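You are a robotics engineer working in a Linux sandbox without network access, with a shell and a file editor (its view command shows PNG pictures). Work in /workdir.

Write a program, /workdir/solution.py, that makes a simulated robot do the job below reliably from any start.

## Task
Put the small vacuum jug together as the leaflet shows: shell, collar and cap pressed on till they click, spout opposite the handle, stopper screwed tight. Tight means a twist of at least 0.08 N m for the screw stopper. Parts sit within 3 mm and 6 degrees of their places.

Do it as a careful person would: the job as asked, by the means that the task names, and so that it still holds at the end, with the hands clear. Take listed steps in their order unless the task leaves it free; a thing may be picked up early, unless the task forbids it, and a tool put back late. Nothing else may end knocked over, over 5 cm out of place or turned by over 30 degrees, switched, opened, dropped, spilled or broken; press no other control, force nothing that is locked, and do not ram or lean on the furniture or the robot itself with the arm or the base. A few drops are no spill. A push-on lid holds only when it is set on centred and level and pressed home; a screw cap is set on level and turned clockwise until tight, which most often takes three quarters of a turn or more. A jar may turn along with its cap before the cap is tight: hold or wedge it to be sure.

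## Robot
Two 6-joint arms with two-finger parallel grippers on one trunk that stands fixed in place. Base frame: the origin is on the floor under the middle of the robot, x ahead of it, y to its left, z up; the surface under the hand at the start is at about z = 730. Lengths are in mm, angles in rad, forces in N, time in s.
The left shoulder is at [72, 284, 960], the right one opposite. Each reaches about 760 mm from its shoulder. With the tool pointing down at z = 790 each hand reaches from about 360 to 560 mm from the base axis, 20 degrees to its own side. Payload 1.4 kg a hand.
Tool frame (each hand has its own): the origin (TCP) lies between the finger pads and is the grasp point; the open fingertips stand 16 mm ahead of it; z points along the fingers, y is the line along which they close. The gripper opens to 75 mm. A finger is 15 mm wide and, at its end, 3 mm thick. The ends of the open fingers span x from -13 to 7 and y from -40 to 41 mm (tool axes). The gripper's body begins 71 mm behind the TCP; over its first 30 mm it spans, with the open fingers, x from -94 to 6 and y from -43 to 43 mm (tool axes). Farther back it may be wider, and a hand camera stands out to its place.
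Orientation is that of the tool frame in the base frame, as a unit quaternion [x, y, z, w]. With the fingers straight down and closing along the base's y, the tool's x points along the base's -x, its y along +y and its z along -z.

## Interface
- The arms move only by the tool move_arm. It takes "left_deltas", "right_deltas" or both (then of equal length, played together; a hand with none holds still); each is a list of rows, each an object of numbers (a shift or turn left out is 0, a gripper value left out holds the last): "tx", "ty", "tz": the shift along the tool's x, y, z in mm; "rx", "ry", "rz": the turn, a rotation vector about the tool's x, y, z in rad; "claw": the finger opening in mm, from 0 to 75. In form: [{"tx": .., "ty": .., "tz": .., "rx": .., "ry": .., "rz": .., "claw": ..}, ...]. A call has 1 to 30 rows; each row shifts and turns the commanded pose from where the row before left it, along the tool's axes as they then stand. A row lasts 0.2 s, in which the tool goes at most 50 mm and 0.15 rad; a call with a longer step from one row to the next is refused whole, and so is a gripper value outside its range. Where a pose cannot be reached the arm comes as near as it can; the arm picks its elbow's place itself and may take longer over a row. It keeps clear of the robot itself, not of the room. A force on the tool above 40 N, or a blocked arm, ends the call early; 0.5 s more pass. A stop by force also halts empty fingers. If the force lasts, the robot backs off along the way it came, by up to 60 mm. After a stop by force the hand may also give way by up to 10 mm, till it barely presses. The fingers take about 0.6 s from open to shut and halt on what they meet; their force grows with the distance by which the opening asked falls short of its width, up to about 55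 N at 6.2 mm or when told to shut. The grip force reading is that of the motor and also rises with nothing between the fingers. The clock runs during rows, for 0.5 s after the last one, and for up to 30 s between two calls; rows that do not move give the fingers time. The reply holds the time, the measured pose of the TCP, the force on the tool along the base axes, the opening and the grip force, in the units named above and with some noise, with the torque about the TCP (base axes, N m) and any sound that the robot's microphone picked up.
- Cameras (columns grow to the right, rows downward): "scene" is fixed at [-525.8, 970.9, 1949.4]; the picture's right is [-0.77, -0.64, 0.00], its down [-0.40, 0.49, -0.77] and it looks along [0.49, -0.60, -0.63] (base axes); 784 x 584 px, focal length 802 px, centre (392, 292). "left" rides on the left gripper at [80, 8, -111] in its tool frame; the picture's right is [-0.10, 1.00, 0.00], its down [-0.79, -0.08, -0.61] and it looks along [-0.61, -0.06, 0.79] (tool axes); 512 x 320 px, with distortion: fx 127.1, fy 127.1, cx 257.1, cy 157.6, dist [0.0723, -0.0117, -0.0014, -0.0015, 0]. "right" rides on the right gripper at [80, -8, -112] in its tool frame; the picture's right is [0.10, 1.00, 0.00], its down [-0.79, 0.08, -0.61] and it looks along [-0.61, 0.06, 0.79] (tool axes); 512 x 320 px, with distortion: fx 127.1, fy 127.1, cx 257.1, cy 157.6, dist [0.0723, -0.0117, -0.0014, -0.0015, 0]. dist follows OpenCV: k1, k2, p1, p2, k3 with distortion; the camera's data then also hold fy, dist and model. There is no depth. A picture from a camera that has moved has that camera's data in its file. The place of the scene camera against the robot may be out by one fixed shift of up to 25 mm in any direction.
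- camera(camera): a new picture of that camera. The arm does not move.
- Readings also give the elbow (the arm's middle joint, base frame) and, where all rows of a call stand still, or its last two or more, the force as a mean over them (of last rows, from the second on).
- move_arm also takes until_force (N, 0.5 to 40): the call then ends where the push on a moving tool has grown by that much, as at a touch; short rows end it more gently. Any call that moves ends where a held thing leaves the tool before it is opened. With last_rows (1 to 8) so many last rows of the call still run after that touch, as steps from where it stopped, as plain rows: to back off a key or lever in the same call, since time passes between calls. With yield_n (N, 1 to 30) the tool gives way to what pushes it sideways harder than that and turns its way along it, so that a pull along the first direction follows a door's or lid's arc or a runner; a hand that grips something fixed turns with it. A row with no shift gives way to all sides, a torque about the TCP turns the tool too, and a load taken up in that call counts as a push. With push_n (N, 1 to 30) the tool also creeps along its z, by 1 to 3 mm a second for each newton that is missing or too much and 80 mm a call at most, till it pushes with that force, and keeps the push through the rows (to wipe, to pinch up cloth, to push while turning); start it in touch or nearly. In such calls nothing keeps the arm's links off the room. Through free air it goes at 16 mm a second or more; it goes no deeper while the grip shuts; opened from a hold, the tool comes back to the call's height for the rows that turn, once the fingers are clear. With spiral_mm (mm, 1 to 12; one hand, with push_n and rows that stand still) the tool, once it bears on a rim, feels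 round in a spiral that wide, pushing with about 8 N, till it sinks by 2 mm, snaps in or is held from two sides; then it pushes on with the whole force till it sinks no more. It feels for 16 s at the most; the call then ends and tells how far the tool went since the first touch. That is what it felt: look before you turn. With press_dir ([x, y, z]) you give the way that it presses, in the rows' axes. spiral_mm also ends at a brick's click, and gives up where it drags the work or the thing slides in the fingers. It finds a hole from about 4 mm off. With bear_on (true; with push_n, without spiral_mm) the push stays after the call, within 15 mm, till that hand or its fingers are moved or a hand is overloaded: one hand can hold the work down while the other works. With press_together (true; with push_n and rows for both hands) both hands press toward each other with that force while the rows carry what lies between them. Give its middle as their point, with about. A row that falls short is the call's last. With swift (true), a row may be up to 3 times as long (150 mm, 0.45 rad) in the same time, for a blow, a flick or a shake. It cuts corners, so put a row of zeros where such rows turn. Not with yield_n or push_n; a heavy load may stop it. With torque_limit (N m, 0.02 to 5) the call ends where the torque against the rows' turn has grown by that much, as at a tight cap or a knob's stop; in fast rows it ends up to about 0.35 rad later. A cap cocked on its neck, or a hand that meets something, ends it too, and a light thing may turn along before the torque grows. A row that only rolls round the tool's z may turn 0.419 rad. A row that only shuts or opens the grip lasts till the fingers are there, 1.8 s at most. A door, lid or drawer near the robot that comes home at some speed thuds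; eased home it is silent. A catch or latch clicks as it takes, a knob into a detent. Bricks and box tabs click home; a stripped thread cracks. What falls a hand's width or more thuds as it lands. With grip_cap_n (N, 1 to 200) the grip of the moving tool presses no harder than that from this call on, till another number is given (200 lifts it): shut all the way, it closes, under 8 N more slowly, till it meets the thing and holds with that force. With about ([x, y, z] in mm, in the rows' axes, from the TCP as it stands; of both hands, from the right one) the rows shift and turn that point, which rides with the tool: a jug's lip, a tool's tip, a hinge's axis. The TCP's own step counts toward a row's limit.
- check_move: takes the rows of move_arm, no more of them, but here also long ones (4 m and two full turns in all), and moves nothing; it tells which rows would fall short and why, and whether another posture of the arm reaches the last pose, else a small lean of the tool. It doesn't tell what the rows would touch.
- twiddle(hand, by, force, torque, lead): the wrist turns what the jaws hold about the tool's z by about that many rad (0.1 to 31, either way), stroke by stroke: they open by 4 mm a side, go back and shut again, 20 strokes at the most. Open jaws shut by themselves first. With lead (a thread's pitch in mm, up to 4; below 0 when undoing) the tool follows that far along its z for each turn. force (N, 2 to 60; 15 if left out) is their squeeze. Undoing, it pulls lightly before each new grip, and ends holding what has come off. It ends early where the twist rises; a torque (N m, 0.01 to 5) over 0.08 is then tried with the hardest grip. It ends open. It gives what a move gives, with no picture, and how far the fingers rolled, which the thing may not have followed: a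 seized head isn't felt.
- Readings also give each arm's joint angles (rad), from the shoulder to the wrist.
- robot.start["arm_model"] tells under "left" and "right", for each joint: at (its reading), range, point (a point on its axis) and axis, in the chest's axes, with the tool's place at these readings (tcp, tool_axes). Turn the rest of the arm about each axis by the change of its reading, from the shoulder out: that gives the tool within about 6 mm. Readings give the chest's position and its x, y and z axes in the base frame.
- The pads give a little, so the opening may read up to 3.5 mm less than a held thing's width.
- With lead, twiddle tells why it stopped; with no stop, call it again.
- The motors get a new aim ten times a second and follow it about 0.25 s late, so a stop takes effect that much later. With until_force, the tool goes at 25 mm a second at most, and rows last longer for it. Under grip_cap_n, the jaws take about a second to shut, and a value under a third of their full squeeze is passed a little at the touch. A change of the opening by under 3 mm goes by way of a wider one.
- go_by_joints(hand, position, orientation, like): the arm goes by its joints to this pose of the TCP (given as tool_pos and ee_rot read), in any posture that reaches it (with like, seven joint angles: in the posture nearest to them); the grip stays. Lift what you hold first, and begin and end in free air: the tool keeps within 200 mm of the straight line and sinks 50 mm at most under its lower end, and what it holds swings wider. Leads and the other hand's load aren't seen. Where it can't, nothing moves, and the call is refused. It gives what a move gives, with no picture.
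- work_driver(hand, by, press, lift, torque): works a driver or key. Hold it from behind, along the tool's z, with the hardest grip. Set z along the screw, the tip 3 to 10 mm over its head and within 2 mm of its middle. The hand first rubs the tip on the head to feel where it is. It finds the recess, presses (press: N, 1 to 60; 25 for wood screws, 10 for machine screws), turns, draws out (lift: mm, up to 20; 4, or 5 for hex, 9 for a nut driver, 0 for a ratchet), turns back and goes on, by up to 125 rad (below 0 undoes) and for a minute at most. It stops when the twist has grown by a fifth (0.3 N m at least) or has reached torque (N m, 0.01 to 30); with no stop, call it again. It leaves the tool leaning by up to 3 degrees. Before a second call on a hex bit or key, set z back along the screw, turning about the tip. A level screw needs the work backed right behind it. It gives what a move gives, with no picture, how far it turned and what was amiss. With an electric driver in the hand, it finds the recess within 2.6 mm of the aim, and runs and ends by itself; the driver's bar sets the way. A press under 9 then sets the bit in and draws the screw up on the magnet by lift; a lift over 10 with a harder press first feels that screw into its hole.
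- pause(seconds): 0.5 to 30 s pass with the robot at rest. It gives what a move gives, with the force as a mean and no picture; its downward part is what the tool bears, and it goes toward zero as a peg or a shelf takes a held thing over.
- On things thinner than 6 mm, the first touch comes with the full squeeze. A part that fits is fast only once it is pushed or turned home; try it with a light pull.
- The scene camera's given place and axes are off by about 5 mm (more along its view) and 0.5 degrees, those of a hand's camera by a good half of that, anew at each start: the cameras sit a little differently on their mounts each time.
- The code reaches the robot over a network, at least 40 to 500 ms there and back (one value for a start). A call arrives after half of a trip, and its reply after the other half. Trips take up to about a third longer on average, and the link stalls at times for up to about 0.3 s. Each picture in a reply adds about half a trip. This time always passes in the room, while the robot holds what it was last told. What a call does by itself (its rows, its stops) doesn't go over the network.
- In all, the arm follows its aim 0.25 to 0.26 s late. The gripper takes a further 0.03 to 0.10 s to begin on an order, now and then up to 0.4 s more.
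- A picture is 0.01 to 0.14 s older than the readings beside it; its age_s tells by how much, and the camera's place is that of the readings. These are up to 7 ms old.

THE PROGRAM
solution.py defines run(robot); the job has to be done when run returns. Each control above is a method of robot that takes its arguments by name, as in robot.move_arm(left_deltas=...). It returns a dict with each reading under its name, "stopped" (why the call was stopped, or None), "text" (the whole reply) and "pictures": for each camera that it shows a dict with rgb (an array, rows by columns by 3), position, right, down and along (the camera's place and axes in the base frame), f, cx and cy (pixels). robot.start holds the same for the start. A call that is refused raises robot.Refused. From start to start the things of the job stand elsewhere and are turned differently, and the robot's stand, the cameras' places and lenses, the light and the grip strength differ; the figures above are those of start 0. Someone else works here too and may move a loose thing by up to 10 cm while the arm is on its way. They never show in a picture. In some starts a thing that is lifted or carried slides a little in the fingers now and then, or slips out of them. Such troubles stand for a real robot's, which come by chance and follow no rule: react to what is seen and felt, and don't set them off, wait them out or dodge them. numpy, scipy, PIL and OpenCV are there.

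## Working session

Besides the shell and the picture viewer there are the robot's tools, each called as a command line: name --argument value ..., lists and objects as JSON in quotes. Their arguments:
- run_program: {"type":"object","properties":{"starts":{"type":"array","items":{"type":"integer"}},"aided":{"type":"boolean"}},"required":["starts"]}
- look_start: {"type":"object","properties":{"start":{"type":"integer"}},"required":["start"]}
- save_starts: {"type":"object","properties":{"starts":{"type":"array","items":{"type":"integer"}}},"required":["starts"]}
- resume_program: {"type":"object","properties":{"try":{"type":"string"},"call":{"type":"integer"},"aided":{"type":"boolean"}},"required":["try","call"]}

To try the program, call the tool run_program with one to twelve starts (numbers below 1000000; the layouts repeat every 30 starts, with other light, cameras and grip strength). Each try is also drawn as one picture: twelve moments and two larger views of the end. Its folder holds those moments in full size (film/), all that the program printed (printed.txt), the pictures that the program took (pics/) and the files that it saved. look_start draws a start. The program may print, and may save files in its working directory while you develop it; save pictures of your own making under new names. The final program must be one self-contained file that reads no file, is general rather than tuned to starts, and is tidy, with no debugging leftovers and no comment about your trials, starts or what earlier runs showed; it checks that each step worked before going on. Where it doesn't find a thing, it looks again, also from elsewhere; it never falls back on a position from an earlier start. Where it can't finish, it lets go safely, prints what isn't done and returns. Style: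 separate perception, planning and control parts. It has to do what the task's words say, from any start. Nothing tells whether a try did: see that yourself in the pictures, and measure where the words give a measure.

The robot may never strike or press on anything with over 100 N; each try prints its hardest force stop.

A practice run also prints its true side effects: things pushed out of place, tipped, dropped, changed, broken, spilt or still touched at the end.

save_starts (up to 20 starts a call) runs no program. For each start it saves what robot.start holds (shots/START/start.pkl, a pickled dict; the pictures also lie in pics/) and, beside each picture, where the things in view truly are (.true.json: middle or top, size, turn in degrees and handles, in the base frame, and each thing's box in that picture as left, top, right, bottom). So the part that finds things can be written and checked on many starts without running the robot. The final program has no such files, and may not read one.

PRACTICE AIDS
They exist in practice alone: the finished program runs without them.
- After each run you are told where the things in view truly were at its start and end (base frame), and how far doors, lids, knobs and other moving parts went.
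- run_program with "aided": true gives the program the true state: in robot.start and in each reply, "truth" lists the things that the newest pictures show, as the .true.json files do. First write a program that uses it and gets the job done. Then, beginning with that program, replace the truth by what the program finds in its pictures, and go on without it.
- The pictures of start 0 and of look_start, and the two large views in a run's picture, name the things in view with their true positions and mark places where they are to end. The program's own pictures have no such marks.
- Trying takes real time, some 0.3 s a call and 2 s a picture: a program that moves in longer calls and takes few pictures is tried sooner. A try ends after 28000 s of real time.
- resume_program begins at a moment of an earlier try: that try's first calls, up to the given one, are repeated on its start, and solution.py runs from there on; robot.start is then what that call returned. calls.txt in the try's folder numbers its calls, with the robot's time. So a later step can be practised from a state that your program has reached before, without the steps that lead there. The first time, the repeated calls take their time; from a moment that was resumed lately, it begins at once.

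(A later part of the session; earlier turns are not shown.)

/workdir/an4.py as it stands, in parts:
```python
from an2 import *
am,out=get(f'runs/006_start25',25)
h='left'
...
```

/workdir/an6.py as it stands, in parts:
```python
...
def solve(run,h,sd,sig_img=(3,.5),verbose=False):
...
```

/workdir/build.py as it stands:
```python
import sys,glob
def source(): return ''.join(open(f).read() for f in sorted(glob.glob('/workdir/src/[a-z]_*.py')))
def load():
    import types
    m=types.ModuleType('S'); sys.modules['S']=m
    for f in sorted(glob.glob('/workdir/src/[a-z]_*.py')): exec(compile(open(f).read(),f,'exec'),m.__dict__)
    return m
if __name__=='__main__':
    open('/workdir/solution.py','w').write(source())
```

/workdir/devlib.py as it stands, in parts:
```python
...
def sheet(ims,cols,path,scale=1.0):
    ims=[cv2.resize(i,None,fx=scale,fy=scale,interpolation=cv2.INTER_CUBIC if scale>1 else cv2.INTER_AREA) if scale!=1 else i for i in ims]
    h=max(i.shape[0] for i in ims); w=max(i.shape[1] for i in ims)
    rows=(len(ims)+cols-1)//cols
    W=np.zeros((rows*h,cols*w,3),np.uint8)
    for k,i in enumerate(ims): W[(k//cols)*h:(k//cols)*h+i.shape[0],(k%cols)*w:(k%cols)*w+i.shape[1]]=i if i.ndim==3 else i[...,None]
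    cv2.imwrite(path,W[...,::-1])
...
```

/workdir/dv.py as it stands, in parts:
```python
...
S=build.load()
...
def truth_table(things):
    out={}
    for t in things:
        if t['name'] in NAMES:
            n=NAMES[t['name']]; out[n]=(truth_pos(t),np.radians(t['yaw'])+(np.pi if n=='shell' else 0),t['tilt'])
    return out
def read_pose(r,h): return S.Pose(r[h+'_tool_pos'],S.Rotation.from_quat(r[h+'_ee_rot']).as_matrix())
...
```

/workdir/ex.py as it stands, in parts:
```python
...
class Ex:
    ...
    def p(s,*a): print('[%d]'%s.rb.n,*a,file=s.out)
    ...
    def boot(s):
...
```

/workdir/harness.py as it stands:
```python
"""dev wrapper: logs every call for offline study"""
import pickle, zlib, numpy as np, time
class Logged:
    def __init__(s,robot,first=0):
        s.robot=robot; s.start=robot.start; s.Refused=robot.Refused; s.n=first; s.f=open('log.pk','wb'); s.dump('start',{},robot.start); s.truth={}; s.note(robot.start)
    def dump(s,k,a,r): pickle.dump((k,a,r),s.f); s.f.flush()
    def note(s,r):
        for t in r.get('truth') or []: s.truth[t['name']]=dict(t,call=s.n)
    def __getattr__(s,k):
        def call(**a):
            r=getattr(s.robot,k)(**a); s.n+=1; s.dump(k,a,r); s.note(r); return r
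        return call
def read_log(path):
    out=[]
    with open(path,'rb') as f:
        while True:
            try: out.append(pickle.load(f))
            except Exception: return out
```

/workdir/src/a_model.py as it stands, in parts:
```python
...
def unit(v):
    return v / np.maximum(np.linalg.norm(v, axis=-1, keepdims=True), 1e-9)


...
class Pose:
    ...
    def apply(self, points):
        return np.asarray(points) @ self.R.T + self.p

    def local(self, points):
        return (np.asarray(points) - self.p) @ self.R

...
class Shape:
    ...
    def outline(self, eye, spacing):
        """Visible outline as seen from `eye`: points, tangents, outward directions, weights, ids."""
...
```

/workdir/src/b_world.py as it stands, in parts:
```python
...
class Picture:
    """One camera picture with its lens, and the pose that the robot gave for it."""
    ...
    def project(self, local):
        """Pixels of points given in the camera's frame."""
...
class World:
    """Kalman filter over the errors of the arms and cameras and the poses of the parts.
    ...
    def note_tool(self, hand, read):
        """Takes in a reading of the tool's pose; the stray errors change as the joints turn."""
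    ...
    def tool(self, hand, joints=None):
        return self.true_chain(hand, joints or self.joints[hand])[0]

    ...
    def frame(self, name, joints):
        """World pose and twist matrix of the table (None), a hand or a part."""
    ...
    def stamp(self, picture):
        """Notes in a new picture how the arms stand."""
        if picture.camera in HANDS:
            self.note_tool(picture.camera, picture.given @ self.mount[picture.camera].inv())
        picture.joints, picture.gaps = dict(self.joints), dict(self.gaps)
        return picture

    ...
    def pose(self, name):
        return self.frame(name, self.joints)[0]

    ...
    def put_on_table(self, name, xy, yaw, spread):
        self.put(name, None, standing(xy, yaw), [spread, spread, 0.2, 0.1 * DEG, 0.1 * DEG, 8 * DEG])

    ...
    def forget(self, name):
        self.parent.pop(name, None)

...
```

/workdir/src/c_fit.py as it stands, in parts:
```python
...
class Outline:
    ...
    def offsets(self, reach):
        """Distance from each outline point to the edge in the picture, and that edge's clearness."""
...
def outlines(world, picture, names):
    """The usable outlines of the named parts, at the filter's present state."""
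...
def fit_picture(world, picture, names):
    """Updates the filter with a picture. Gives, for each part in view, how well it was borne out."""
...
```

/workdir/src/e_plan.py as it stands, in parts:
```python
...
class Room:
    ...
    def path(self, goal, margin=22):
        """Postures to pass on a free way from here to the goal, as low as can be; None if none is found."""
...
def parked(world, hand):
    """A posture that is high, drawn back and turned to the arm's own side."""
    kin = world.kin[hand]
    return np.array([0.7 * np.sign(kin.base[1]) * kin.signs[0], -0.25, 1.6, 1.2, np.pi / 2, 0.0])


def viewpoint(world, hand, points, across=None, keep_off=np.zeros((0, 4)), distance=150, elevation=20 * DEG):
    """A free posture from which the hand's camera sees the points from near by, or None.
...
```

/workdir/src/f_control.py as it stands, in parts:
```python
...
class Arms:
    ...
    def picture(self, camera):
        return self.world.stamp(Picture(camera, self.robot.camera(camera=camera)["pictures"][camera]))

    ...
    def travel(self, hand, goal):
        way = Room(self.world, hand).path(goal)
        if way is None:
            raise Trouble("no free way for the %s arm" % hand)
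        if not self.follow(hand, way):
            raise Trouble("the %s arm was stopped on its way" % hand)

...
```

```bash
cd /workdir; cat runs/013*/out.txt | cut -c1-200
```

```text
[18] STATE pre_buffer
[18] choose buffer left 0.0 -25.022456090592915 -45.47990792259524
[21]   above pinch [330.53 172.92 776.63] F [4.0, -1.4, -1.3] gap 75.0 0.0 None []
[22]  look left foot 0.37/0.6
[24]   down pinch [336.02 170.73 749.19] F [0.1, 0.6, -1.4] gap 75.0 0.1 None []
[25]  look left foot 0.42/0.6 stop 0.29/0.7
[28]   settled True 3 pinch [335.66 172.38 745.9 ] F [1.3, -0.3, -0.2] gap 75.0 0.0 None []
[28]    want [335.24 171.96 746.92]
[29]   shut pinch [335.6  172.31 745.88] F [0.7, -0.2, -0.3] gap 52.8 27.2 None []
[29]    rel [-0.81 -0.47  7.96]
[30]   lifted pinch [335.08 172.54 774.47] F [-1.0, 0.9, -2.9] gap 52.8 26.2 None []
[31]  look left foot 0.43/0.8 buff 0.56/1.0
[31]    rel [-0.49  0.11  8.04]
[31]    buffer est mid [334.94 173.72 767.28] z0 759.3 tilt 2.1 | true [335.0, 172.0, 767.0] [759.0, 775.0] 0 -8.0 @ 31
[32]   hover pinch [323.07  32.85 786.05] F [-1.2, 0.3, 1.1] gap 52.8 26.3 None []
[33]    observer [ -36.53 -302.21   47.76]
[34]  look left foot 0.59/0.7 buff 0.68/1.0
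[35]  look right foot 0.66/1.0 buff 0.67/0.8
[35]    off [ 0.14 -0.43 27.63] lean [ 0.27 -0.14]
[35]    buffer est mid [324.91  30.93 777.46] z0 769.5 tilt 0.5 | true [325.0, 31.0, 778.0] [769.0, 787.0] 2 -28.0 @ 35
[35]    foot est mid [324.53  31.26 741.33] z0 729.8 tilt 0.2 | true [325.0, 32.0, 741.0] [730.0, 753.0] 0 15.0 @ 35
[36]    line off [ 0.64 -0.98 15.66] lean [-0.18  0.19]
[39]    settled True 3 off [-0.11 -0.08 13.12] lean [0.01 0.11]
[40]  look left foot 0.54/0.8 buff 0.60/1.0
[41]  look right foot 0.64/0.8 buff 0.54/0.8
[41]    off [ 0.06 -0.33 13.22] lean [-0.5   0.25]
[41]    buffer est mid [324.65  31.05 763.07] z0 755.1 tilt 0.4 | true [325.0, 31.0, 763.0] [755.0, 772.0] 1 -28.0 @ 41
[41]    foot est mid [324.53  31.3  741.35] z0 729.9 tilt 0.2 | true [325.0, 32.0, 741.0] [730.0, 753.0] 0 15.0 @ 41
[42]    settled True 1 off [-0.4  -0.02 11.48] lean [-0.22 -0.05]
[42] STATE low_buffer
[43]   enter 4.0 pinch [326.09  29.37 766.69] F [0.0, -0.4, 1.0] gap 52.8 26.4 None []
[43]    off [ 1.16 -2.14  9.33] lean [-0.27  0.31]
[44]   enter 0.0 pinch [324.93  30.76 759.88] F [0.0, 0.3, 0.3] gap 52.8 26.5 None []
[44]    off [ 0.29 -0.42  2.52] lean [ 0.02 -0.04]
[45]   enter -3.0 pinch [323.96  31.13 757.58] F [-0.5, 0.6, 2.0] gap 52.8 26.0 None []
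[45]    off [-0.6   0.15  0.21] lean [ 0.18 -0.01]
[46]   push 3 pinch [324.17  31.08 757.36] F [-0.2, 0.1, 2.7] gap 52.8 26.4 None []
[46]    off [-0.41  0.06 -0.  ] lean [ 0.18 -0.01]
[47]   push 8 pinch [324.03  31.22 756.57] F [0.9, -0.9, 7.0] gap 52.8 26.2 None []
[47]    off [-0.51  0.23 -0.79] lean [ 0.18 -0.02]
[48]   relaxed pinch [323.92  31.65 757.06] F [-1.4, 0.8, 2.0] gap 52.8 26.2 None []
[49]   open pinch [323.92  31.65 757.06] F [-1.3, 0.8, -0.3] gap 67.8 0.1 None []
[52]  look left foot 0.61/0.8 buff 0.95/0.6
[53]  look right foot 0.65/0.7 buff 0.00/0.7 line 0.00/0.6
[53]    off [-0.07  1.24  0.73] lean [-0.04  0.29]
[53]    buffer est mid [324.17  32.56 750.58] z0 742.6 tilt 0.4 | true [325.0, 32.0, 750.0] [742.0, 758.0] 0 -28.0 @ 53
[53]    foot est mid [324.52  31.32 741.35] z0 729.9 tilt 0.2 | true [325.0, 32.0, 741.0] [730.0, 753.0] 0 15.0 @ 53
[53]    foot est mid [324.52  31.32 741.35] z0 729.9 tilt 0.2 | true [325.0, 32.0, 741.0] [730.0, 753.0] 0 15.0 @ 53
[53] STATE pre_liner
[53] choose liner left 0.0 -3.708062188825894 -45.3894202098155
[55]   above pinch [391.86 281.02 913.45] F [6.6, -0.1, 0.5] gap 74.9 0.0 None []
[56]  look left foot 0.59/0.8 buff 1.00/0.6
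[58]   down pinch [390.75 280.15 865.06] F [2.3, -0.3, -0.4] gap 74.9 0.1 None []
[59]  look left foot 0.55/0.8 buff 1.00/0.6
[61]   settled True 2 pinch [391.4  279.1  862.21] F [1.8, 0.1, -0.2] gap 74.9 0.2 None []
[61]    want [391.2  278.78 862.3 ]
[62]   shut pinch [391.28 279.09 862.29] F [-1.2, -0.3, 0.4] gap 42.1 28.1 None []
[62]    rel [-0.86 -0.41  8.99]
[63]   lifted pinch [391.06 278.76 885.94] F [-0.5, 0.0, -3.8] gap 42.1 27.7 None []
[64]  look left foot 0.56/0.8 buff 1.00/0.6 line 0.53/1.0
[64]    rel [1.48 0.11 8.22]
[64]    liner est mid [388.52 279.22 831.14] z0 756.1 tilt 0.5 | true [389.0, 277.0, 829.0] [753.0, 904.0] 1 -17.0 @ 64
[65]   hover pinch [320.02  31.58 902.14] F [0.0, 0.0, -0.5] gap 42.1 27.5 None []
[66]    observer [ -94.01 -191.93   73.23]
[67]  look left foot 0.68/0.4 line 0.67/1.0
[68]  look right foot 0.49/0.8 buff 0.61/0.5 line 0.50/1.0 infu 0.00/0.2
[68]    off [-3.61 -5.34 25.41] lean [ 0.9  -0.23]
[68]    liner est mid [319.28  29.41 844.88] z0 769.9 tilt 0.4 | true [319.0, 29.0, 844.0] [768.0, 919.0] 1 -59.0 @ 68
[68]    buffer est mid [324.59  31.99 749.47] z0 741.5 tilt 0.7 | true [325.0, 32.0, 750.0] [742.0, 758.0] 0 -28.0 @ 68
[69]    line off [-5.32 -2.25 14.31] lean [ 0.78 -0.2 ]
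[74]    settled True 5 off [-0.07 -0.08 19.31] lean [-0.1   0.03]
[75]  look left foot 0.69/0.4 line 0.62/1.0
[76]  look right foot 0.50/0.8 buff 0.31/0.5 line 0.50/1.0 infu 0.00/0.2
[76]    off [ 0.17  1.18 19.93] lean [-0.11  0.06]
[76]    liner est mid [324.82  34.08 839.28] z0 764.3 tilt 0.8 | true [325.0, 35.0, 838.0] [762.0, 914.0] 1 -58.0 @ 76
[76]    buffer est mid [324.59  31.96 749.37] z0 741.4 tilt 0.7 | true [325.0, 32.0, 750.0] [742.0, 758.0] 0 -28.0 @ 76
[79]    settled True 3 off [ 0.5   0.42 17.68] lean [-0.05 -0.01]
[79] STATE low_liner
[80]   enter 10.0 pinch [325.64  32.71 889.71] F [-1.2, 0.6, -0.9] gap 42.1 28.3 None []
[80]    off [ 1.16 -0.02 13.48] lean [-0.26  0.12]
[81]   enter 0.0 pinch [325.48  33.   879.3 ] F [-1.4, 2.9, -1.9] gap 42.1 27.6 None []
[81]    off [0.49 0.39 3.07] lean [-0.14  0.05]
[82]   enter -3.0 pinch [325.77  32.57 878.81] F [0.8, -0.2, 0.9] gap 42.1 28.2 None []
[82]    off [0.96 0.16 2.58] lean [-0.14  0.05]
[83]   push 3 pinch [326.11  32.69 878.72] F [1.7, -1.3, 2.2] gap 42.1 28.1 None []
[83]    off [1.19 0.43 2.48] lean [-0.14  0.05]
[84]   push 8 pinch [326.47  32.3  878.3 ] F [0.2, -0.9, 7.1] gap 42.1 27.9 None []
[84]    off [1.49 0.41 2.05] lean [-0.05 -0.01]
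[85]   relaxed pinch [326.36  32.51 878.92] F [-1.1, 1.6, -1.4] gap 42.1 28.2 None []
[86]   open pinch [326.46  32.19 879.07] F [-0.3, -0.2, -0.2] gap 56.2 0.0 None []
[89]  look left foot 0.67/0.4 line 0.69/1.0
[90]  look right foot 0.54/0.6 line 0.51/0.9 infu 0.00/0.1
[90]    off [ 0.79  0.73 -0.93] lean [ 0.49 -1.03]
[90]    liner est mid [325.19  31.45 818.4 ] z0 743.4 tilt 0.6 | true [326.0, 32.0, 821.0] [746.0, 896.0] 0 -59.0 @ 90
[90]    buffer est mid [324.58  31.96 749.33] z0 741.3 tilt 0.7 | true [325.0, 32.0, 750.0] [742.0, 758.0] 0 -29.0 @ 90
[90]    foot est mid [324.57  31.4  741.31] z0 729.8 tilt 0.3 | true [325.0, 32.0, 741.0] [730.0, 753.0] 0 15.0 @ 90
[90] STATE pre_shell
[90] choose shell left 20.0 33.26038322263227 -45.46581248311062
[92]   above pinch [305.63 463.   917.32] F [3.0, 1.4, 1.9] gap 75.0 0.0 None []
[93]  look left 
[95]   down pinch [308.09 463.63 880.61] F [1.1, 0.8, 1.5] gap 75.0 0.1 None []
[96]  look left 
[99]   settled True 3 pinch [307.24 462.77 872.44] F [-1.1, -0.7, -0.3] gap 75.0 0.0 None []
[99]    want [308.17 462.75 873.2 ]
[100]   shut pinch [307.19 462.88 872.44] F [-0.7, -0.8, 0.0] gap 58.4 26.6 None []
[100]    rel [-2.48 -0.39  8.72]
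[102]   lifted pinch [306.89 463.28 886.65] F [-0.7, -0.3, 0.6] gap 50.6 27.5 None []
[103]  look left shel 0.27/1.0
[103]    rel [-4.75 -0.68  7.25]
[103]    shell est mid [307.97 462.71 821.82] z0 747.8 tilt 1.4 | true [314.0, 438.0, 805.0] [729.0, 880.0] 1 124.0 @ 103
[105]   hover pinch [ 320.43   32.45 1051.85] F [-4.7, 4.2, -6.6] gap 50.6 28.2 None []
[106]    observer [-160.04 -202.45   74.41]
[107]  look left foot 0.62/0.4 line 0.53/0.1 shel 0.34/1.0
[108]  look right foot 0.49/0.6 line 0.56/1.0 shel 0.26/0.9
[108]    off [ -6.91   5.13 172.14] lean [ 0.46 -2.09]
[108]    shell est mid [318.89  33.12 987.88] z0 913.9 tilt 2.1 | true [302.0, 21.0, 970.0] [895.0, 1044.0] 0 45.0 @ 108
[108]    foot est mid [324.63  31.44 741.28] z0 729.8 tilt 0.3 | true [325.0, 32.0, 741.0] [730.0, 753.0] 0 15.0 @ 108
[109]    line off [ -4.26   2.11 158.08] lean [ 0.6  -1.62]
[112]    settled True 3 off [  0.04  -0.61 163.24] lean [0.16 0.08]
[113]  look left foot 0.63/0.3 line 0.52/0.3 shel 0.35/1.0
[114]  look right foot 0.53/0.6 line 0.53/1.0 shel 0.24/1.0
[114]    off [  0.32   0.32 164.08] lean [-0.03 -0.04]
[114]    shell est mid [325.75  32.42 979.85] z0 905.9 tilt 0.2 | true [310.0, 19.0, 961.0] [885.0, 1038.0] 2 45.0 @ 114
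[114]    foot est mid [324.63  31.43 741.28] z0 729.8 tilt 0.3 | true [325.0, 32.0, 741.0] [730.0, 753.0] 0 15.0 @ 114
[116]    settled True 2 off [ -0.05  -0.24 163.87] lean [-0. -0.]
[118]    line off [ 17.71 -33.56  41.69] lean [-2.59  5.36]
[123]    settled False 5 off [  3.92 -16.    28.9 ] lean [-0.62  2.76]
[124]  look left foot 0.45/0.4 seal 0.23/0.2 shel 0.00/0.9 cap 0.00/0.3
[125]  look right foot 0.53/0.5 line 0.00/0.1 shel 0.00/0.9
[125]    off [  3.43 -20.35  30.9 ] lean [-0.57  3.42]
[125]    shell est mid [330.88  16.65 846.57] z0 772.7 tilt 3.5 | true [311.0, 7.0, 839.0] [761.0, 917.0] 3 48.0 @ 125
[125]    foot est mid [324.65  31.46 741.29] z0 729.8 tilt 0.3 | true [325.0, 31.0, 741.0] [730.0, 753.0] 0 15.0 @ 125
[130]    settled False 5 off [  2.31 -11.78  23.5 ] lean [-0.2   1.72]
[130] STATE low_shell
[131]   enter 8.0 pinch [327.78  27.53 902.71] F [-0.9, 0.7, 32.4] gap 50.4 27.2 None []
[131]    off [  2.96 -11.35  22.41] lean [-0.6   2.07]
[132]   enter 0.0 pinch [330.24  25.26 902.63] F [-4.0, 3.2, 34.0] gap 50.6 27.3 None []
[132]    off [  6.7  -16.27  22.48] lean [-1.34  2.98]
[134]   enter -3.0 pinch [332.91  21.45 905.56] F [-1.6, -0.8, 23.8] gap 50.4 27.2 None []
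[134]    off [  9.12 -22.58  25.57] lean [-1.58  3.82]
[135]   push 3 pinch [331.23  23.48 903.51] F [-3.5, 2.0, 28.1] gap 50.4 27.0 None []
[135]    off [  8.01 -19.32  23.46] lean [-1.63  3.44]
[136]   push 8 pinch [331.2   24.06 903.03] F [-1.4, 1.1, 31.4] gap 50.4 27.2 None []
[136]    off [  7.86 -18.01  22.92] lean [-1.53  3.13]
[138]   push 14 pinch [331.14  23.09 906.  ] F [-0.4, -1.4, 22.9] gap 50.4 26.7 None []
[138]    off [  7.82 -20.05  25.97] lean [-1.63  3.59]
[140]   push 20 pinch [330.3   23.13 905.24] F [-0.6, -0.9, 23.8] gap 50.4 26.6 None []
[140]    off [  6.   -19.76  25.17] lean [-1.21  3.56]
[142]   push 28 pinch [329.97  23.87 905.66] F [0.3, 0.1, 23.6] gap 50.4 26.8 None []
[142]    off [  5.76 -18.56  25.57] lean [-1.18  3.39]
[143]   relaxed pinch [329.6   24.63 903.74] F [-0.4, -0.5, 24.7] gap 50.4 26.9 None []
[144]   open pinch [330.86  25.23 902.83] F [-0.8, -1.0, 24.2] gap 66.6 0.8 None []
[147]  look left foot 0.00/0.5 line 0.00/0.2 infu 0.00/0.3 shel 0.00/0.7
[148]  look right foot 0.37/0.4 shel 0.00/0.9
[148]    off [  5.24 -17.17  23.6 ] lean [-1.05  3.15]
[148]    shell est mid [331.44  19.64 839.27] z0 765.4 tilt 3.4 | true [286.0, 42.0, 815.0] [725.0, 906.0] 17 33.0 @ 148
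[148]    foot est mid [324.65  31.46 741.29] z0 729.8 tilt 0.3 | true [327.0, 31.0, 741.0] [730.0, 753.0] 0 15.0 @ 148
[148]    foot est mid [324.65  31.46 741.29] z0 729.8 tilt 0.3 | true [327.0, 31.0, 741.0] [730.0, 753.0] 0 15.0 @ 148
[148] STATE end
```

```bash
cd /workdir/runs/013_start27; sed -n 96,106p calls.txt | cut -c1-200; ls o_09* o_1*; python - <<'EOF'
import sys; sys.path.insert(0,'/workdir')
from dv import *
from harness import read_log
L=read_log('log.pk')
print([ (i+18,r['stopped']) for i,(k,a,r) in enumerate(L) if r.get('stopped')])
f=lambda n:cv2.imread(n)[...,::-1]
g=lambda i,c:L[i-18][2]['pictures'][c]['rgb']
sheet([cv2.resize(g(108,'right'),None,fx=2,fy=2,interpolation=cv2.INTER_CUBIC),cv2.resize(g(96,'left')[60:220,128:384],None,fx=2,fy=2,interpolation=cv2.INTER_CUBIC)],1,'/workdir/v/a.png')
a=cv2.imread('/workdir/v/a.png'); a[640:960,512:]=cv2.resize(g(103,'left')[60:220,128:384],None,fx=2,fy=2,interpolation=cv2.INTER_CUBIC)[...,::-1]; cv2.imwrite('/workdir/v/a.png',a[:960])
EOF
```

```text
96 232.8 s camera
97 235.9 s move_arm
98 238.5 s move_arm
99 241.2 s move_arm
100 243.7 s move_arm
101 245.4 s move_arm
102 246.4 s go_by_joints
103 246.8 s camera
104 254.2 s move_arm
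105 256.0 s move_arm
106 258.4 s move_arm
o_090_right_after.png
o_093_left_above.png
o_096_left_down.png
o_103_left_lifted.png
o_107_left_hover.png
o_108_right_hover.png
o_113_left_low.png
o_114_right_low.png
o_124_left_low.png
o_125_right_low.png
o_147_left_after.png
o_148_right_after.png
[(101, 'stopped in row 5 (left hand): the held thing left the tool; the commanded pose is now the measured one'), (133, 'stopped in row 3 (left hand): the arm was blocked; the commanded pose is now the measured one'), (137, 'stopped in row 7 (left hand): the arm was blocked; the commanded pose is now the measured one'), (139, 'stopped in row 5 (left hand): the arm was blocked; the commanded pose is now the measured one'), (141, 'stopped in row 5 (left hand): the force on the tool passed its limit at 46 N (the readings are from after the stop); the commanded pose is now the measured one')]
```

View /workdir/v/a.png

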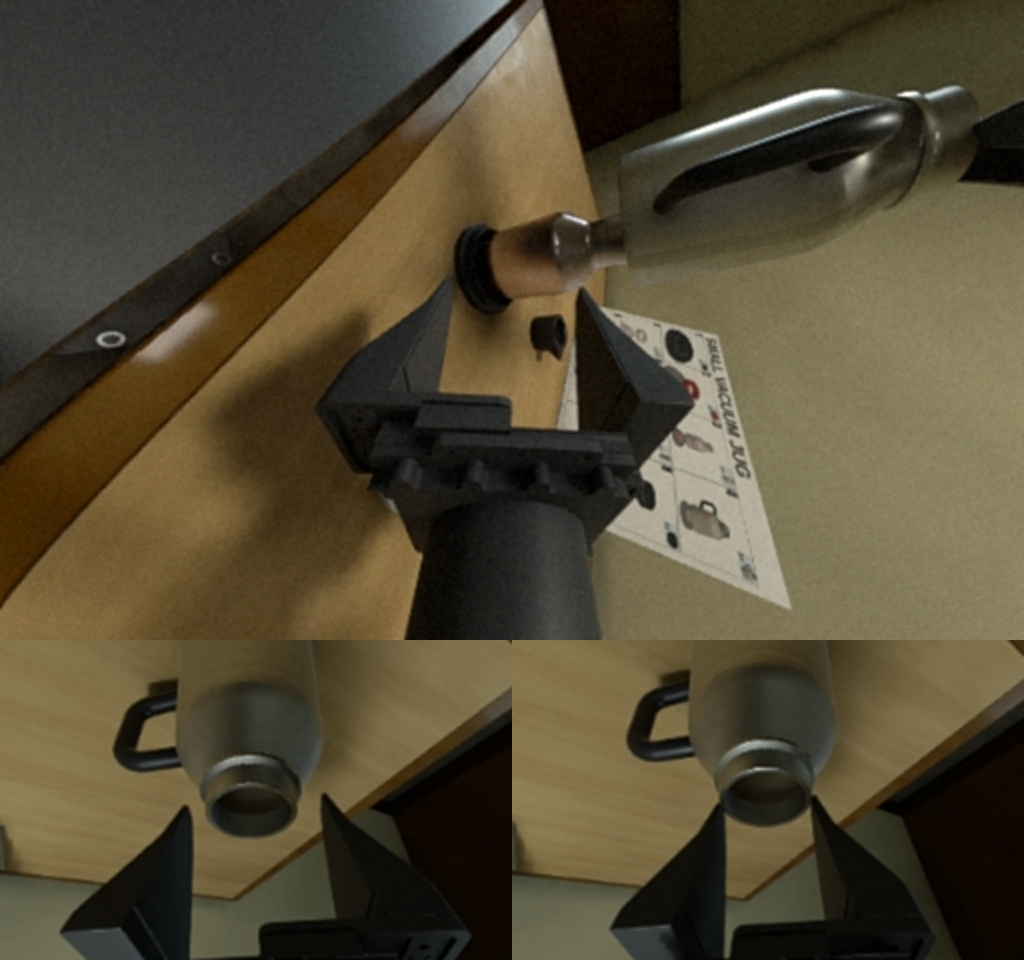

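```bash
cd /workdir; cat >> dv.py <<'EOF'
def side_view(W,pic,name,pose=None,px=4,draw=True,span=None):
    """picture warped onto the vertical plane through the part's axis that faces the camera"""
    S.outlines(W,pic,[]); cam=pic.frame[0]; P=pose or pic.poses[name]; sh=S.SHAPES[name]; eye=P.local(cam.p)
    a=S.unit(eye*[1,1,0]); r=np.cross(S.UP,a); w,z0,z1=span or (sh.radius+8,-12,sh.height+14)
    x=np.arange(-w,w,1/px); z=np.arange(z1,z0,-1/px)
    X=P.apply(x[None,:,None]*r+z[:,None,None]*S.UP)
    im=cv2.remap(pic.rgb,pic.project(cam.local(X)).astype('f4'),None,cv2.INTER_CUBIC)
    im=(255*np.clip(im/max(np.percentile(im,99),60),0,1)**.8).astype('u1')
    if draw:
        pts=sh.outline(eye,3)[0]; t=(eye@a)/((eye-pts)@a); Q=eye+(pts-eye)*t[:,None]
        for u,v in zip((Q@r+w)*px,(z1-Q[:,2])*px): cv2.circle(im,(int(round(u)),int(round(v))),0,(0,255,0),-1)
    for zz in range(int(z0/10)*10,int(z1),10): cv2.putText(im,str(zz),(0,int((z1-zz)*px)+4),0,.3,(255,0,0))
    return im,np.degrees(np.arctan2(eye[2]-sh.height/2,np.hypot(*eye[:2]))),np.linalg.norm(eye-S.UP*sh.height/2)
EOF
cat > solution.py <<'EOF'
import sys; sys.path.insert(0,'/workdir')
from ex import *
def run(robot):
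    e=Ex(robot); e.boot(); W,A=e.W,e.A; pics=[]
    for n in SHAPES:
        P=W.pose(n); h=min(HANDS,key=lambda h:np.linalg.norm(P.p-W.kin[h].base)); sh=SHAPES[n]
        A.travel(OTHER[h],parked(W,OTHER[h]))
        views=[(.5,8,None),(.5,35,np.array([1.,0,0])),(1,65,None)]
        if n in('shell','liner'): views+=[(.85,0,None),(.15,5,np.array([1.,0,0]))]
        if n in('shell','collar'): views+=[(.5,5,P.R[:,0])]
        for z,el,ac in views:
            q=viewpoint(W,h,P.apply(UP*sh.height*z)+np.vstack([np.eye(3),-np.eye(3)])*[sh.radius,sh.radius,sh.height/2],ac,distance=sh.radius+60,elevation=el*DEG)
            try: A.travel(h,q)
            except Trouble as t: e.p(t); continue
            pic=A.picture(h); v=fit_picture(W,pic,list(W.parent)); e.p(n,v.get(n),(W.tool(h)@W.mount[h]).p-P.p)
EOF
```

```text
(no output)
```

run_program --starts '[27,9,21]' --aided true

```text
start 27: the program ran to its end; ended at 358 s after 106 calls; force stops 0; side effects: none; picture: runs/014_start27/film.png
truly, at the start (base frame, mm): jug foot middle [325.0, 32.0, 741.0], turned 15.0 degrees; buffer ring middle [335.0, 171.0, 738.0], turned -8.0 degrees; silvered liner middle [391.0, 277.0, 805.0], turned -17.0 degrees; sealing ring middle [335.0, -180.0, 735.0], turned 74.0 degrees; tea infuser middle [536.0, -153.0, 770.0], turned 15.0 degrees; steel shell middle [321.0, 440.0, 804.0], turned 123.0 degrees; pouring collar middle [485.0, 31.0, 750.0], turned -70.0 degrees; screw stopper middle [470.0, 147.0, 743.0], turned 59.0 degrees; steel cap middle [248.0, -330.0, 737.0], turned 24.0 degrees
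truly, at the end (base frame, mm): jug foot middle [325.0, 32.0, 741.0], turned 15.0 degrees; buffer ring middle [335.0, 171.0, 738.0], turned -8.0 degrees; silvered liner middle [391.0, 277.0, 805.0], turned -17.0 degrees; sealing ring middle [335.0, -180.0, 735.0], turned 74.0 degrees; tea infuser middle [536.0, -153.0, 770.0], turned 15.0 degrees; steel shell middle [321.0, 440.0, 804.0], turned 123.0 degrees; pouring collar middle [485.0, 31.0, 750.0], turned -70.0 degrees; screw stopper middle [470.0, 147.0, 743.0], turned 59.0 degrees; steel cap middle [248.0, -330.0, 737.0], turned 24.0 degrees

start 9: the program ran to its end; ended at 264 s after 102 calls; force stops 0; side effects: none; picture: runs/014_start9/film.png
truly, at the start (base frame, mm): jug foot middle [396.0, 89.0, 741.0], turned 170.0 degrees; buffer ring middle [473.0, 232.0, 738.0], turned -157.0 degrees; silvered liner middle [553.0, 338.0, 805.0], turned -29.0 degrees; sealing ring middle [469.0, -278.0, 735.0], turned -172.0 degrees; tea infuser middle [351.0, -282.0, 770.0], turned -1.0 degrees; steel shell middle [286.0, 386.0, 804.0], turned 33.0 degrees; pouring collar middle [529.0, -137.0, 750.0], turned 131.0 degrees; screw stopper middle [427.0, -88.0, 743.0], turned -68.0 degrees; steel cap middle [389.0, -367.0, 737.0], turned 113.0 degrees
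truly, at the end (base frame, mm): jug foot middle [396.0, 89.0, 741.0], turned 170.0 degrees; buffer ring middle [473.0, 232.0, 738.0], turned -157.0 degrees; silvered liner middle [553.0, 338.0, 805.0], turned -29.0 degrees; sealing ring middle [469.0, -278.0, 735.0], turned -172.0 degrees; steel shell middle [286.0, 386.0, 804.0], turned 33.0 degrees; pouring collar middle [529.0, -137.0, 750.0], turned 131.0 degrees; screw stopper middle [427.0, -88.0, 743.0], turned -68.0 degrees; steel cap middle [389.0, -367.0, 737.0], turned 113.0 degrees

start 21: the program ran to its end; ended at 324 s after 105 calls; force stops 0; side effects: none; picture: runs/014_start21/film.png
truly, at the start (base frame, mm): jug foot middle [353.0, 71.0, 741.0], turned 51.0 degrees; buffer ring middle [357.0, 328.0, 738.0], turned -50.0 degrees; silvered liner middle [370.0, 210.0, 805.0], turned 83.0 degrees; sealing ring middle [219.0, 338.0, 735.0], turned 154.0 degrees; tea infuser middle [484.0, 219.0, 770.0], turned -125.0 degrees; steel shell middle [481.0, 558.0, 804.0], turned -135.0 degrees; pouring collar middle [502.0, 39.0, 750.0], turned -20.0 degrees; screw stopper middle [331.0, -61.0, 743.0], turned 6.0 degrees; steel cap middle [396.0, -274.0, 737.0], turned 175.0 degrees; leaflet middle [678.0, 119.0, 863.0], turned -86.0 degrees
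truly, at the end (base frame, mm): jug foot middle [353.0, 71.0, 741.0], turned 51.0 degrees; buffer ring middle [357.0, 328.0, 738.0], turned -50.0 degrees; silvered liner middle [370.0, 210.0, 805.0], turned 83.0 degrees; sealing ring middle [219.0, 338.0, 735.0], turned 154.0 degrees; tea infuser middle [484.0, 219.0, 770.0], turned -125.0 degrees; steel shell middle [394.0, 515.0, 804.0], turned -131.0 degrees; pouring collar middle [502.0, 39.0, 750.0], turned -20.0 degrees; screw stopper middle [331.0, -61.0, 743.0], turned 6.0 degrees; steel cap middle [396.0, -274.0, 737.0], turned 175.0 degrees; leaflet middle [678.0, 119.0, 863.0], turned -86.0 degrees
```

```bash
cd /workdir; cat >> dv.py <<'EOF'
def replay(run,cb=None):
    from harness import read_log
    L=read_log(f'/workdir/runs/{run}/log.pk') if not run.startswith('006') else pickle.load(open(f'/workdir/runs/{run}/log.pkl','rb'))
    W=S.World(L[0][2]); pics=[]; seen={}
    for i,(k,a,r) in enumerate(L):
        for n,(p,y,t) in truth_table(r.get('truth') or []).items():
            if t: W.forget(n)
            elif n not in W.parent or np.linalg.norm(p-seen[n])>4: W.put_on_table(n,p[:2],y,2); seen[n]=p
        if 'left_tool_pos' in r and i:
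            for h in S.HANDS: W.note_tool(h,read_pose(r,h)); W.gaps[h]=r[h+'_finger_gap']
        for c,d in (r.get('pictures') or {}).items():
            pic=W.stamp(S.Picture(c,d)); v=S.fit_picture(W,pic,list(W.parent)); S.outlines(W,pic,[])
            pics.append((i,pic,v,{n:pic.frame[0].inv()@p for n,p in pic.poses.items()}))
            if cb: cb(W,i,pic,v)
    return W,pics
EOF
cat > t3.py <<'EOF'
from dv import *
import sys
out={}
def cb(W,i,pic,v):
    for n in v:
        if pic.camera!='scene' and v[n][0]>.2 and v[n][1]>.6:
            im,el,d=side_view(W,pic,n,px=4 if n in('shell','liner','foot') else 6)
            if d<260: out.setdefault(n,[]).append((el,d,im,side_view(W,pic,n,px=4 if n in('shell','liner','foot') else 6,draw=False)[0]))
for r in ('014_start27','014_start9','014_start21'): replay(r,cb)
pickle.dump(out,open('v/side.pk','wb'))
for n in out: print(n,sorted((int(e),int(d)) for e,d,*_ in out[n]))
EOF
python t3.py
```

```text
foot [(12, 224), (12, 225), (13, 146), (15, 139), (17, 133), (17, 141), (22, 258), (25, 226), (29, 121), (36, 204), (39, 132), (43, 147), (47, 164), (60, 165), (61, 153)]
stopper [(8, 232), (8, 237), (9, 259), (10, 218), (13, 167), (13, 202), (14, 250), (18, 114), (19, 181), (21, 97), (23, 92), (25, 97), (26, 90), (27, 97), (29, 197), (39, 207), (56, 110), (56, 114), (66, 110)]
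buffer [(10, 227), (14, 175), (21, 105), (25, 99), (25, 104), (26, 96), (31, 99), (34, 94), (35, 171), (36, 108), (45, 218), (55, 114), (56, 120), (60, 118), (72, 128)]
liner [(-5, 215), (0, 202), (0, 216), (3, 197), (11, 167), (12, 123), (15, 159), (26, 115), (27, 117), (27, 123), (37, 162), (43, 141), (44, 106), (74, 167), (76, 161), (76, 167)]
shell [(-5, 249), (-4, 247), (0, 197), (0, 199), (0, 200), (1, 167), (6, 224), (20, 155), (29, 183), (43, 220), (70, 186), (74, 191)]
seal [(11, 215), (12, 211), (16, 202), (21, 126), (22, 117), (22, 118), (27, 95), (27, 101), (28, 189), (30, 163), (31, 257), (45, 209), (56, 121), (57, 123), (62, 115)]
infuser [(2, 159), (2, 190), (2, 231), (2, 240), (3, 168), (3, 249), (7, 255), (12, 92), (15, 81), (16, 84), (16, 216), (18, 89), (21, 254), (23, 224), (25, 87), (32, 88), (42, 194), (58, 232), (68, 121), (71, 118), (71, 119)]
collar [(6, 252), (9, 178), (10, 196), (10, 257), (13, 117), (13, 148), (14, 111), (16, 101), (16, 103), (19, 107), (19, 257), (25, 212), (29, 252), (32, 101), (33, 173), (38, 88), (41, 97), (62, 108), (64, 115), (71, 118)]
cap [(23, 99), (25, 103), (26, 98), (33, 112), (50, 110), (57, 126), (70, 139)]
```

```bash
cd /workdir; cat > t4.py <<'EOF'
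from dv import *
o=pickle.load(open('v/side.pk','rb'))
def g(n,el,d,k=2): return min(o[n],key=lambda x:abs(x[0]-el)*5+abs(x[1]-d))[k]
a=[g('shell',1,167),g('shell',20,155),g('liner',12,123),g('liner',3,197)]
H=max(i.shape[0] for i in a); sheet([np.hstack([np.pad(i,((0,H-i.shape[0]),(0,0),(0,0))) for i in a])],1,'v/a.png')
a=[[g(n,*x) for n,x in row] for row in ([('foot',(13,146)),('foot',(29,121)),('buffer',(25,99))],[('stopper',(21,97)),('seal',(27,95)),('cap',(23,99))],[('collar',(16,101)),('collar',(41,97)),('infuser',(12,92)),('infuser',(32,88))])]
rows=[]
for r in a:
    H=max(i.shape[0] for i in r); x=np.hstack([np.pad(i,((0,H-i.shape[0]),(0,0),(0,0))) for i in r]); rows.append(np.pad(x,((0,0),(0,1600-x.shape[1]),(0,0))))
sheet([np.vstack(rows)],1,'v/b.png')
EOF
rm -f v/a.png v/b.png; python t4.py
```

```text
(no output)
```

View /workdir/v/a.png

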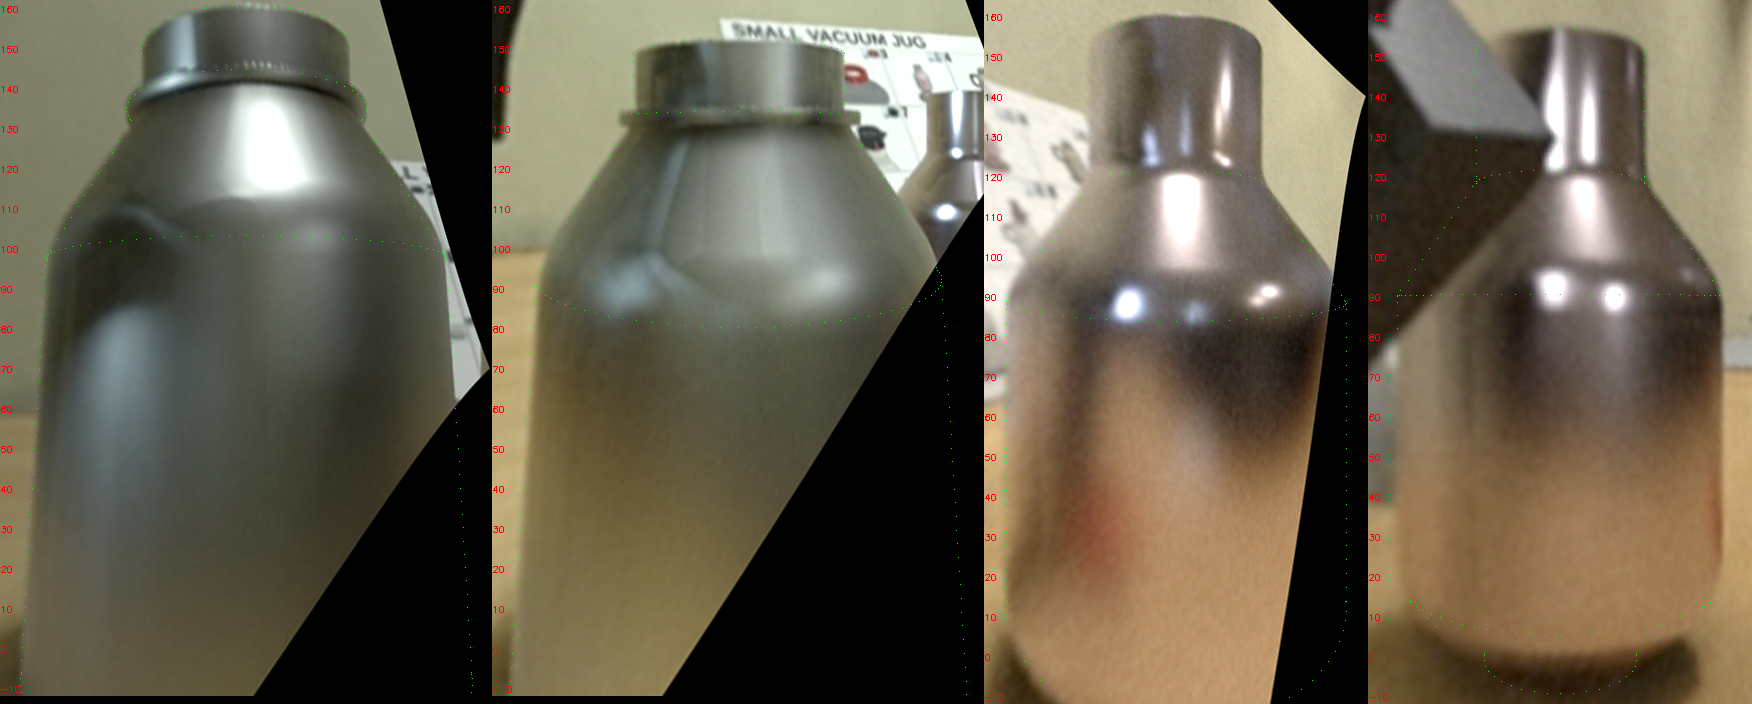

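View /workdir/v/b.png

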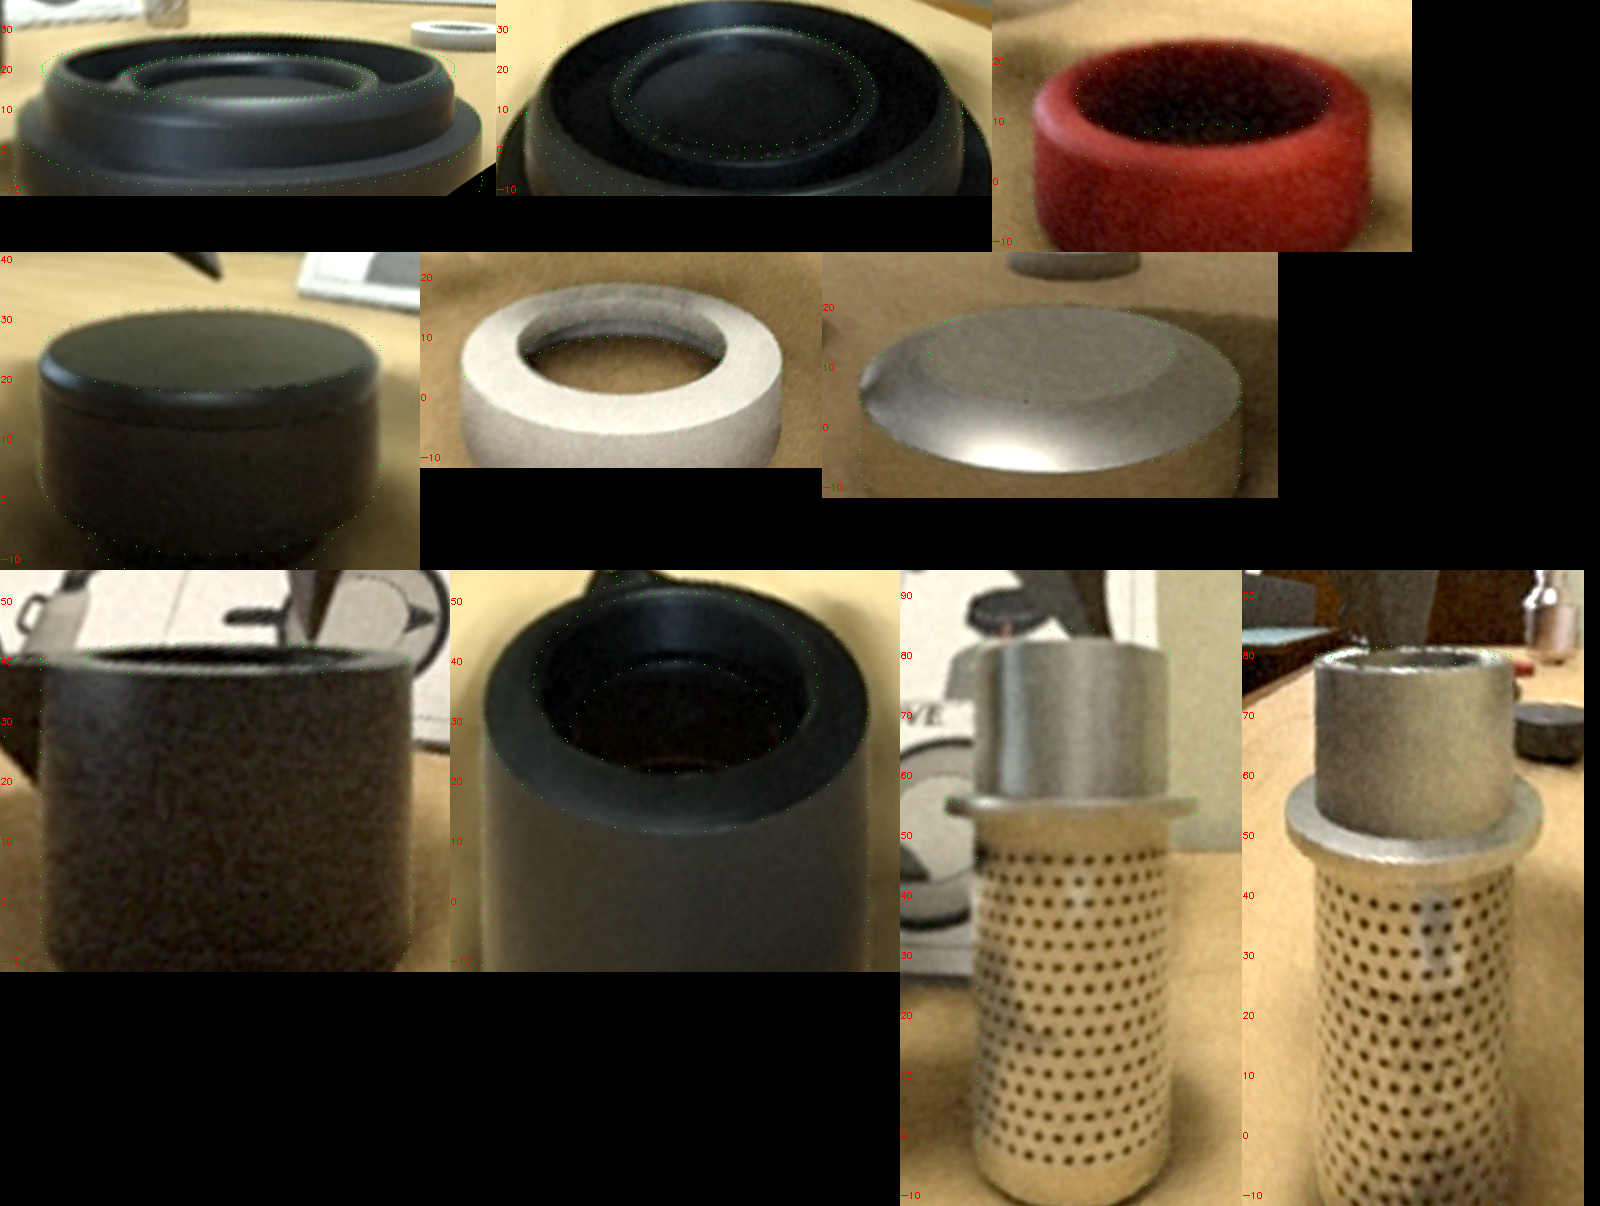

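```bash
cd /workdir; cat > t5.py <<'EOF'
from dv import *
import sys
G=float(sys.argv[1]); runs=sys.argv[2:] or ['014_start27','014_start9','014_start21','006_start25']
rec=[]
def cb(W,i,pic,v):
    if i<6: return
    if G!=1: pic.smooth=cv2.GaussianBlur((255*(pic.rgb/255.)**G).astype('f4'),(0,0),.6)*1.5
    for o in S.outlines(W,pic,[n for n in v if v[n][0]>.2]):
        off,clear=o.offsets(2); loc=o.pose.local(o.points); R=o.rows[:,:3]@o.pose.R; rad=S.unit(loc*[1,1,0])
        rec.append((o.name,pic.camera=='scene',o.ids,off,clear,(R*rad).sum(1),R[:,2],loc))
for r in runs: replay(r,cb)
pickle.dump(rec,open('v/rec.pk','wb'))
for n,sh in S.SHAPES.items():
    R=[r for r in rec if r[0]==n and not r[1]]; ids,off,clear,dr,dz,loc=[np.concatenate([r[k] for r in R]) for k in range(2,8)]
    m=len(sh.profile); A=np.zeros((len(ids),2*m+1))
    for k in range(m):
        s=(ids==k)|(ids==50+k); A[s,2*k]=dr[s]; A[s,2*k+1]=dz[s]
        s=ids==100+k
        if s.any():
            u=(loc[s,2]-sh.profile[k,1])/sh.steps[k,1]; k2=(k+1)%m
            A[s,2*k]=dr[s]*(1-u); A[s,2*k+1]=dz[s]*(1-u); A[s,2*k2]=dr[s]*u; A[s,2*k2+1]=dz[s]*u
    A[:,-1]=(ids<50)|(ids>=100); x=np.zeros(2*m+1)
    for it in range(8):
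        w=clear/(1+((off-A@x)/.6)**2)**2*(ids<200); x=np.linalg.solve((A.T*w)@A+np.eye(2*m+1)*15,(A.T*w)@off)
    res=off-A@x; good=clear*(np.abs(res)<.6)
    st=lambda i:'%.2f'%good[ids==i].mean() if (ids==i).sum()>20 else '-'
    print(n,'bias %.2f'%x[-1],'|',' '.join('(%.1f,%.1f %s/%s)'%(*(sh.profile[k]+x[2*k:2*k+2]),st(k),st(50+k))+('s'+st(100+k) if st(100+k)!='-' else '') for k in range(m) if np.abs(x[2*k:2*k+2]).max()>0),[(int(i),st(i),round(np.median(off[ids==i]),1)) for i in np.unique(ids[ids>=200])])
EOF
python t5.py 1 > v/g1.txt & python t5.py 2.2 > v/g2.txt; wait; cat v/g1.txt; cut -d'|' -f1 v/g2.txt | tr '\n' ' '
```

```text
foot bias -0.37 | (53.9,0.3 0.78/0.77)s0.71 (54.3,11.7 0.87/0.41) (49.1,12.0 -/-)s0.30 (48.1,22.4 0.58/0.16) (45.8,22.8 0.33/0.63) (31.0,12.0 -/-)s0.17 (31.2,19.2 0.27/0.14) (28.1,19.4 0.14/0.29) []
buffer bias -0.21 | (20.8,0.4 0.49/-) (27.1,0.4 0.63/0.60)s0.62 (27.0,15.7 0.53/0.43) (20.7,15.9 0.48/0.63) []
liner bias -0.04 | (19.0,-0.0 0.36/0.09) (19.0,10.0 -/-)s0.17 (32.0,13.0 -/-)s0.26 (40.0,21.9 0.52/0.19)s0.46 (40.0,90.4 0.45/0.28)s0.31 (21.3,118.3 0.26/0.29)s0.42 (21.1,150.0 0.45/0.35) (17.2,150.2 0.55/0.65) []
shell bias 0.12 | (53.5,-0.1 0.50/0.46)s0.60 (47.6,96.4 0.56/0.15)s0.46 (28.3,130.2 -/-) (29.5,133.1 0.57/0.41) (25.7,134.0 -/-)s0.42 (25.6,148.0 0.51/0.40) (22.4,148.1 0.67/0.50) (22.6,130.0 0.27/0.18) [(200, '0.27', np.float64(0.0)), (201, '0.22', np.float64(0.1)), (202, '0.21', np.float64(0.4)), (203, '0.52', np.float64(0.0)), (204, '0.26', np.float64(0.0))]
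seal bias 0.00 | (22.2,0.4 0.35/-) (25.3,-0.3 0.47/0.65)s0.66 (25.6,10.0 0.88/0.85) (17.0,10.0 0.91/0.88) (17.4,5.9 0.68/-) []
collar bias -0.34 | (29.4,-0.2 0.85/0.53)s0.77 (29.8,40.9 0.76/0.52) (22.6,41.3 0.37/0.50) (17.1,28.6 0.51/0.50) [(200, '0.34', np.float64(0.2))]
infuser bias -0.08 | (15.7,0.2 0.59/0.36)s0.59 (15.8,54.0 -/-) (20.3,54.2 0.54/0.41) (20.6,56.1 0.52/0.51) (16.2,56.0 -/-)s0.46 (15.9,79.9 0.36/0.23) (13.2,79.9 0.74/0.65) []
stopper bias -0.35 | (20.8,0.1 0.47/0.21) (21.0,8.0 -/-) (27.0,8.0 0.59/0.78)s0.87 (27.1,26.8 0.79/0.46) []
cap bias 0.07 | (30.0,-0.1 0.56/0.50)s0.36 (29.9,10.8 0.73/0.59)s0.38 (20.1,14.8 0.48/0.43) []
foot bias -0.09  buffer bias -0.12  liner bias -0.04  shell bias 0.08  seal bias -0.08  collar bias -0.04  infuser bias -0.05  stopper bias -0.03  cap bias 0.14  
```

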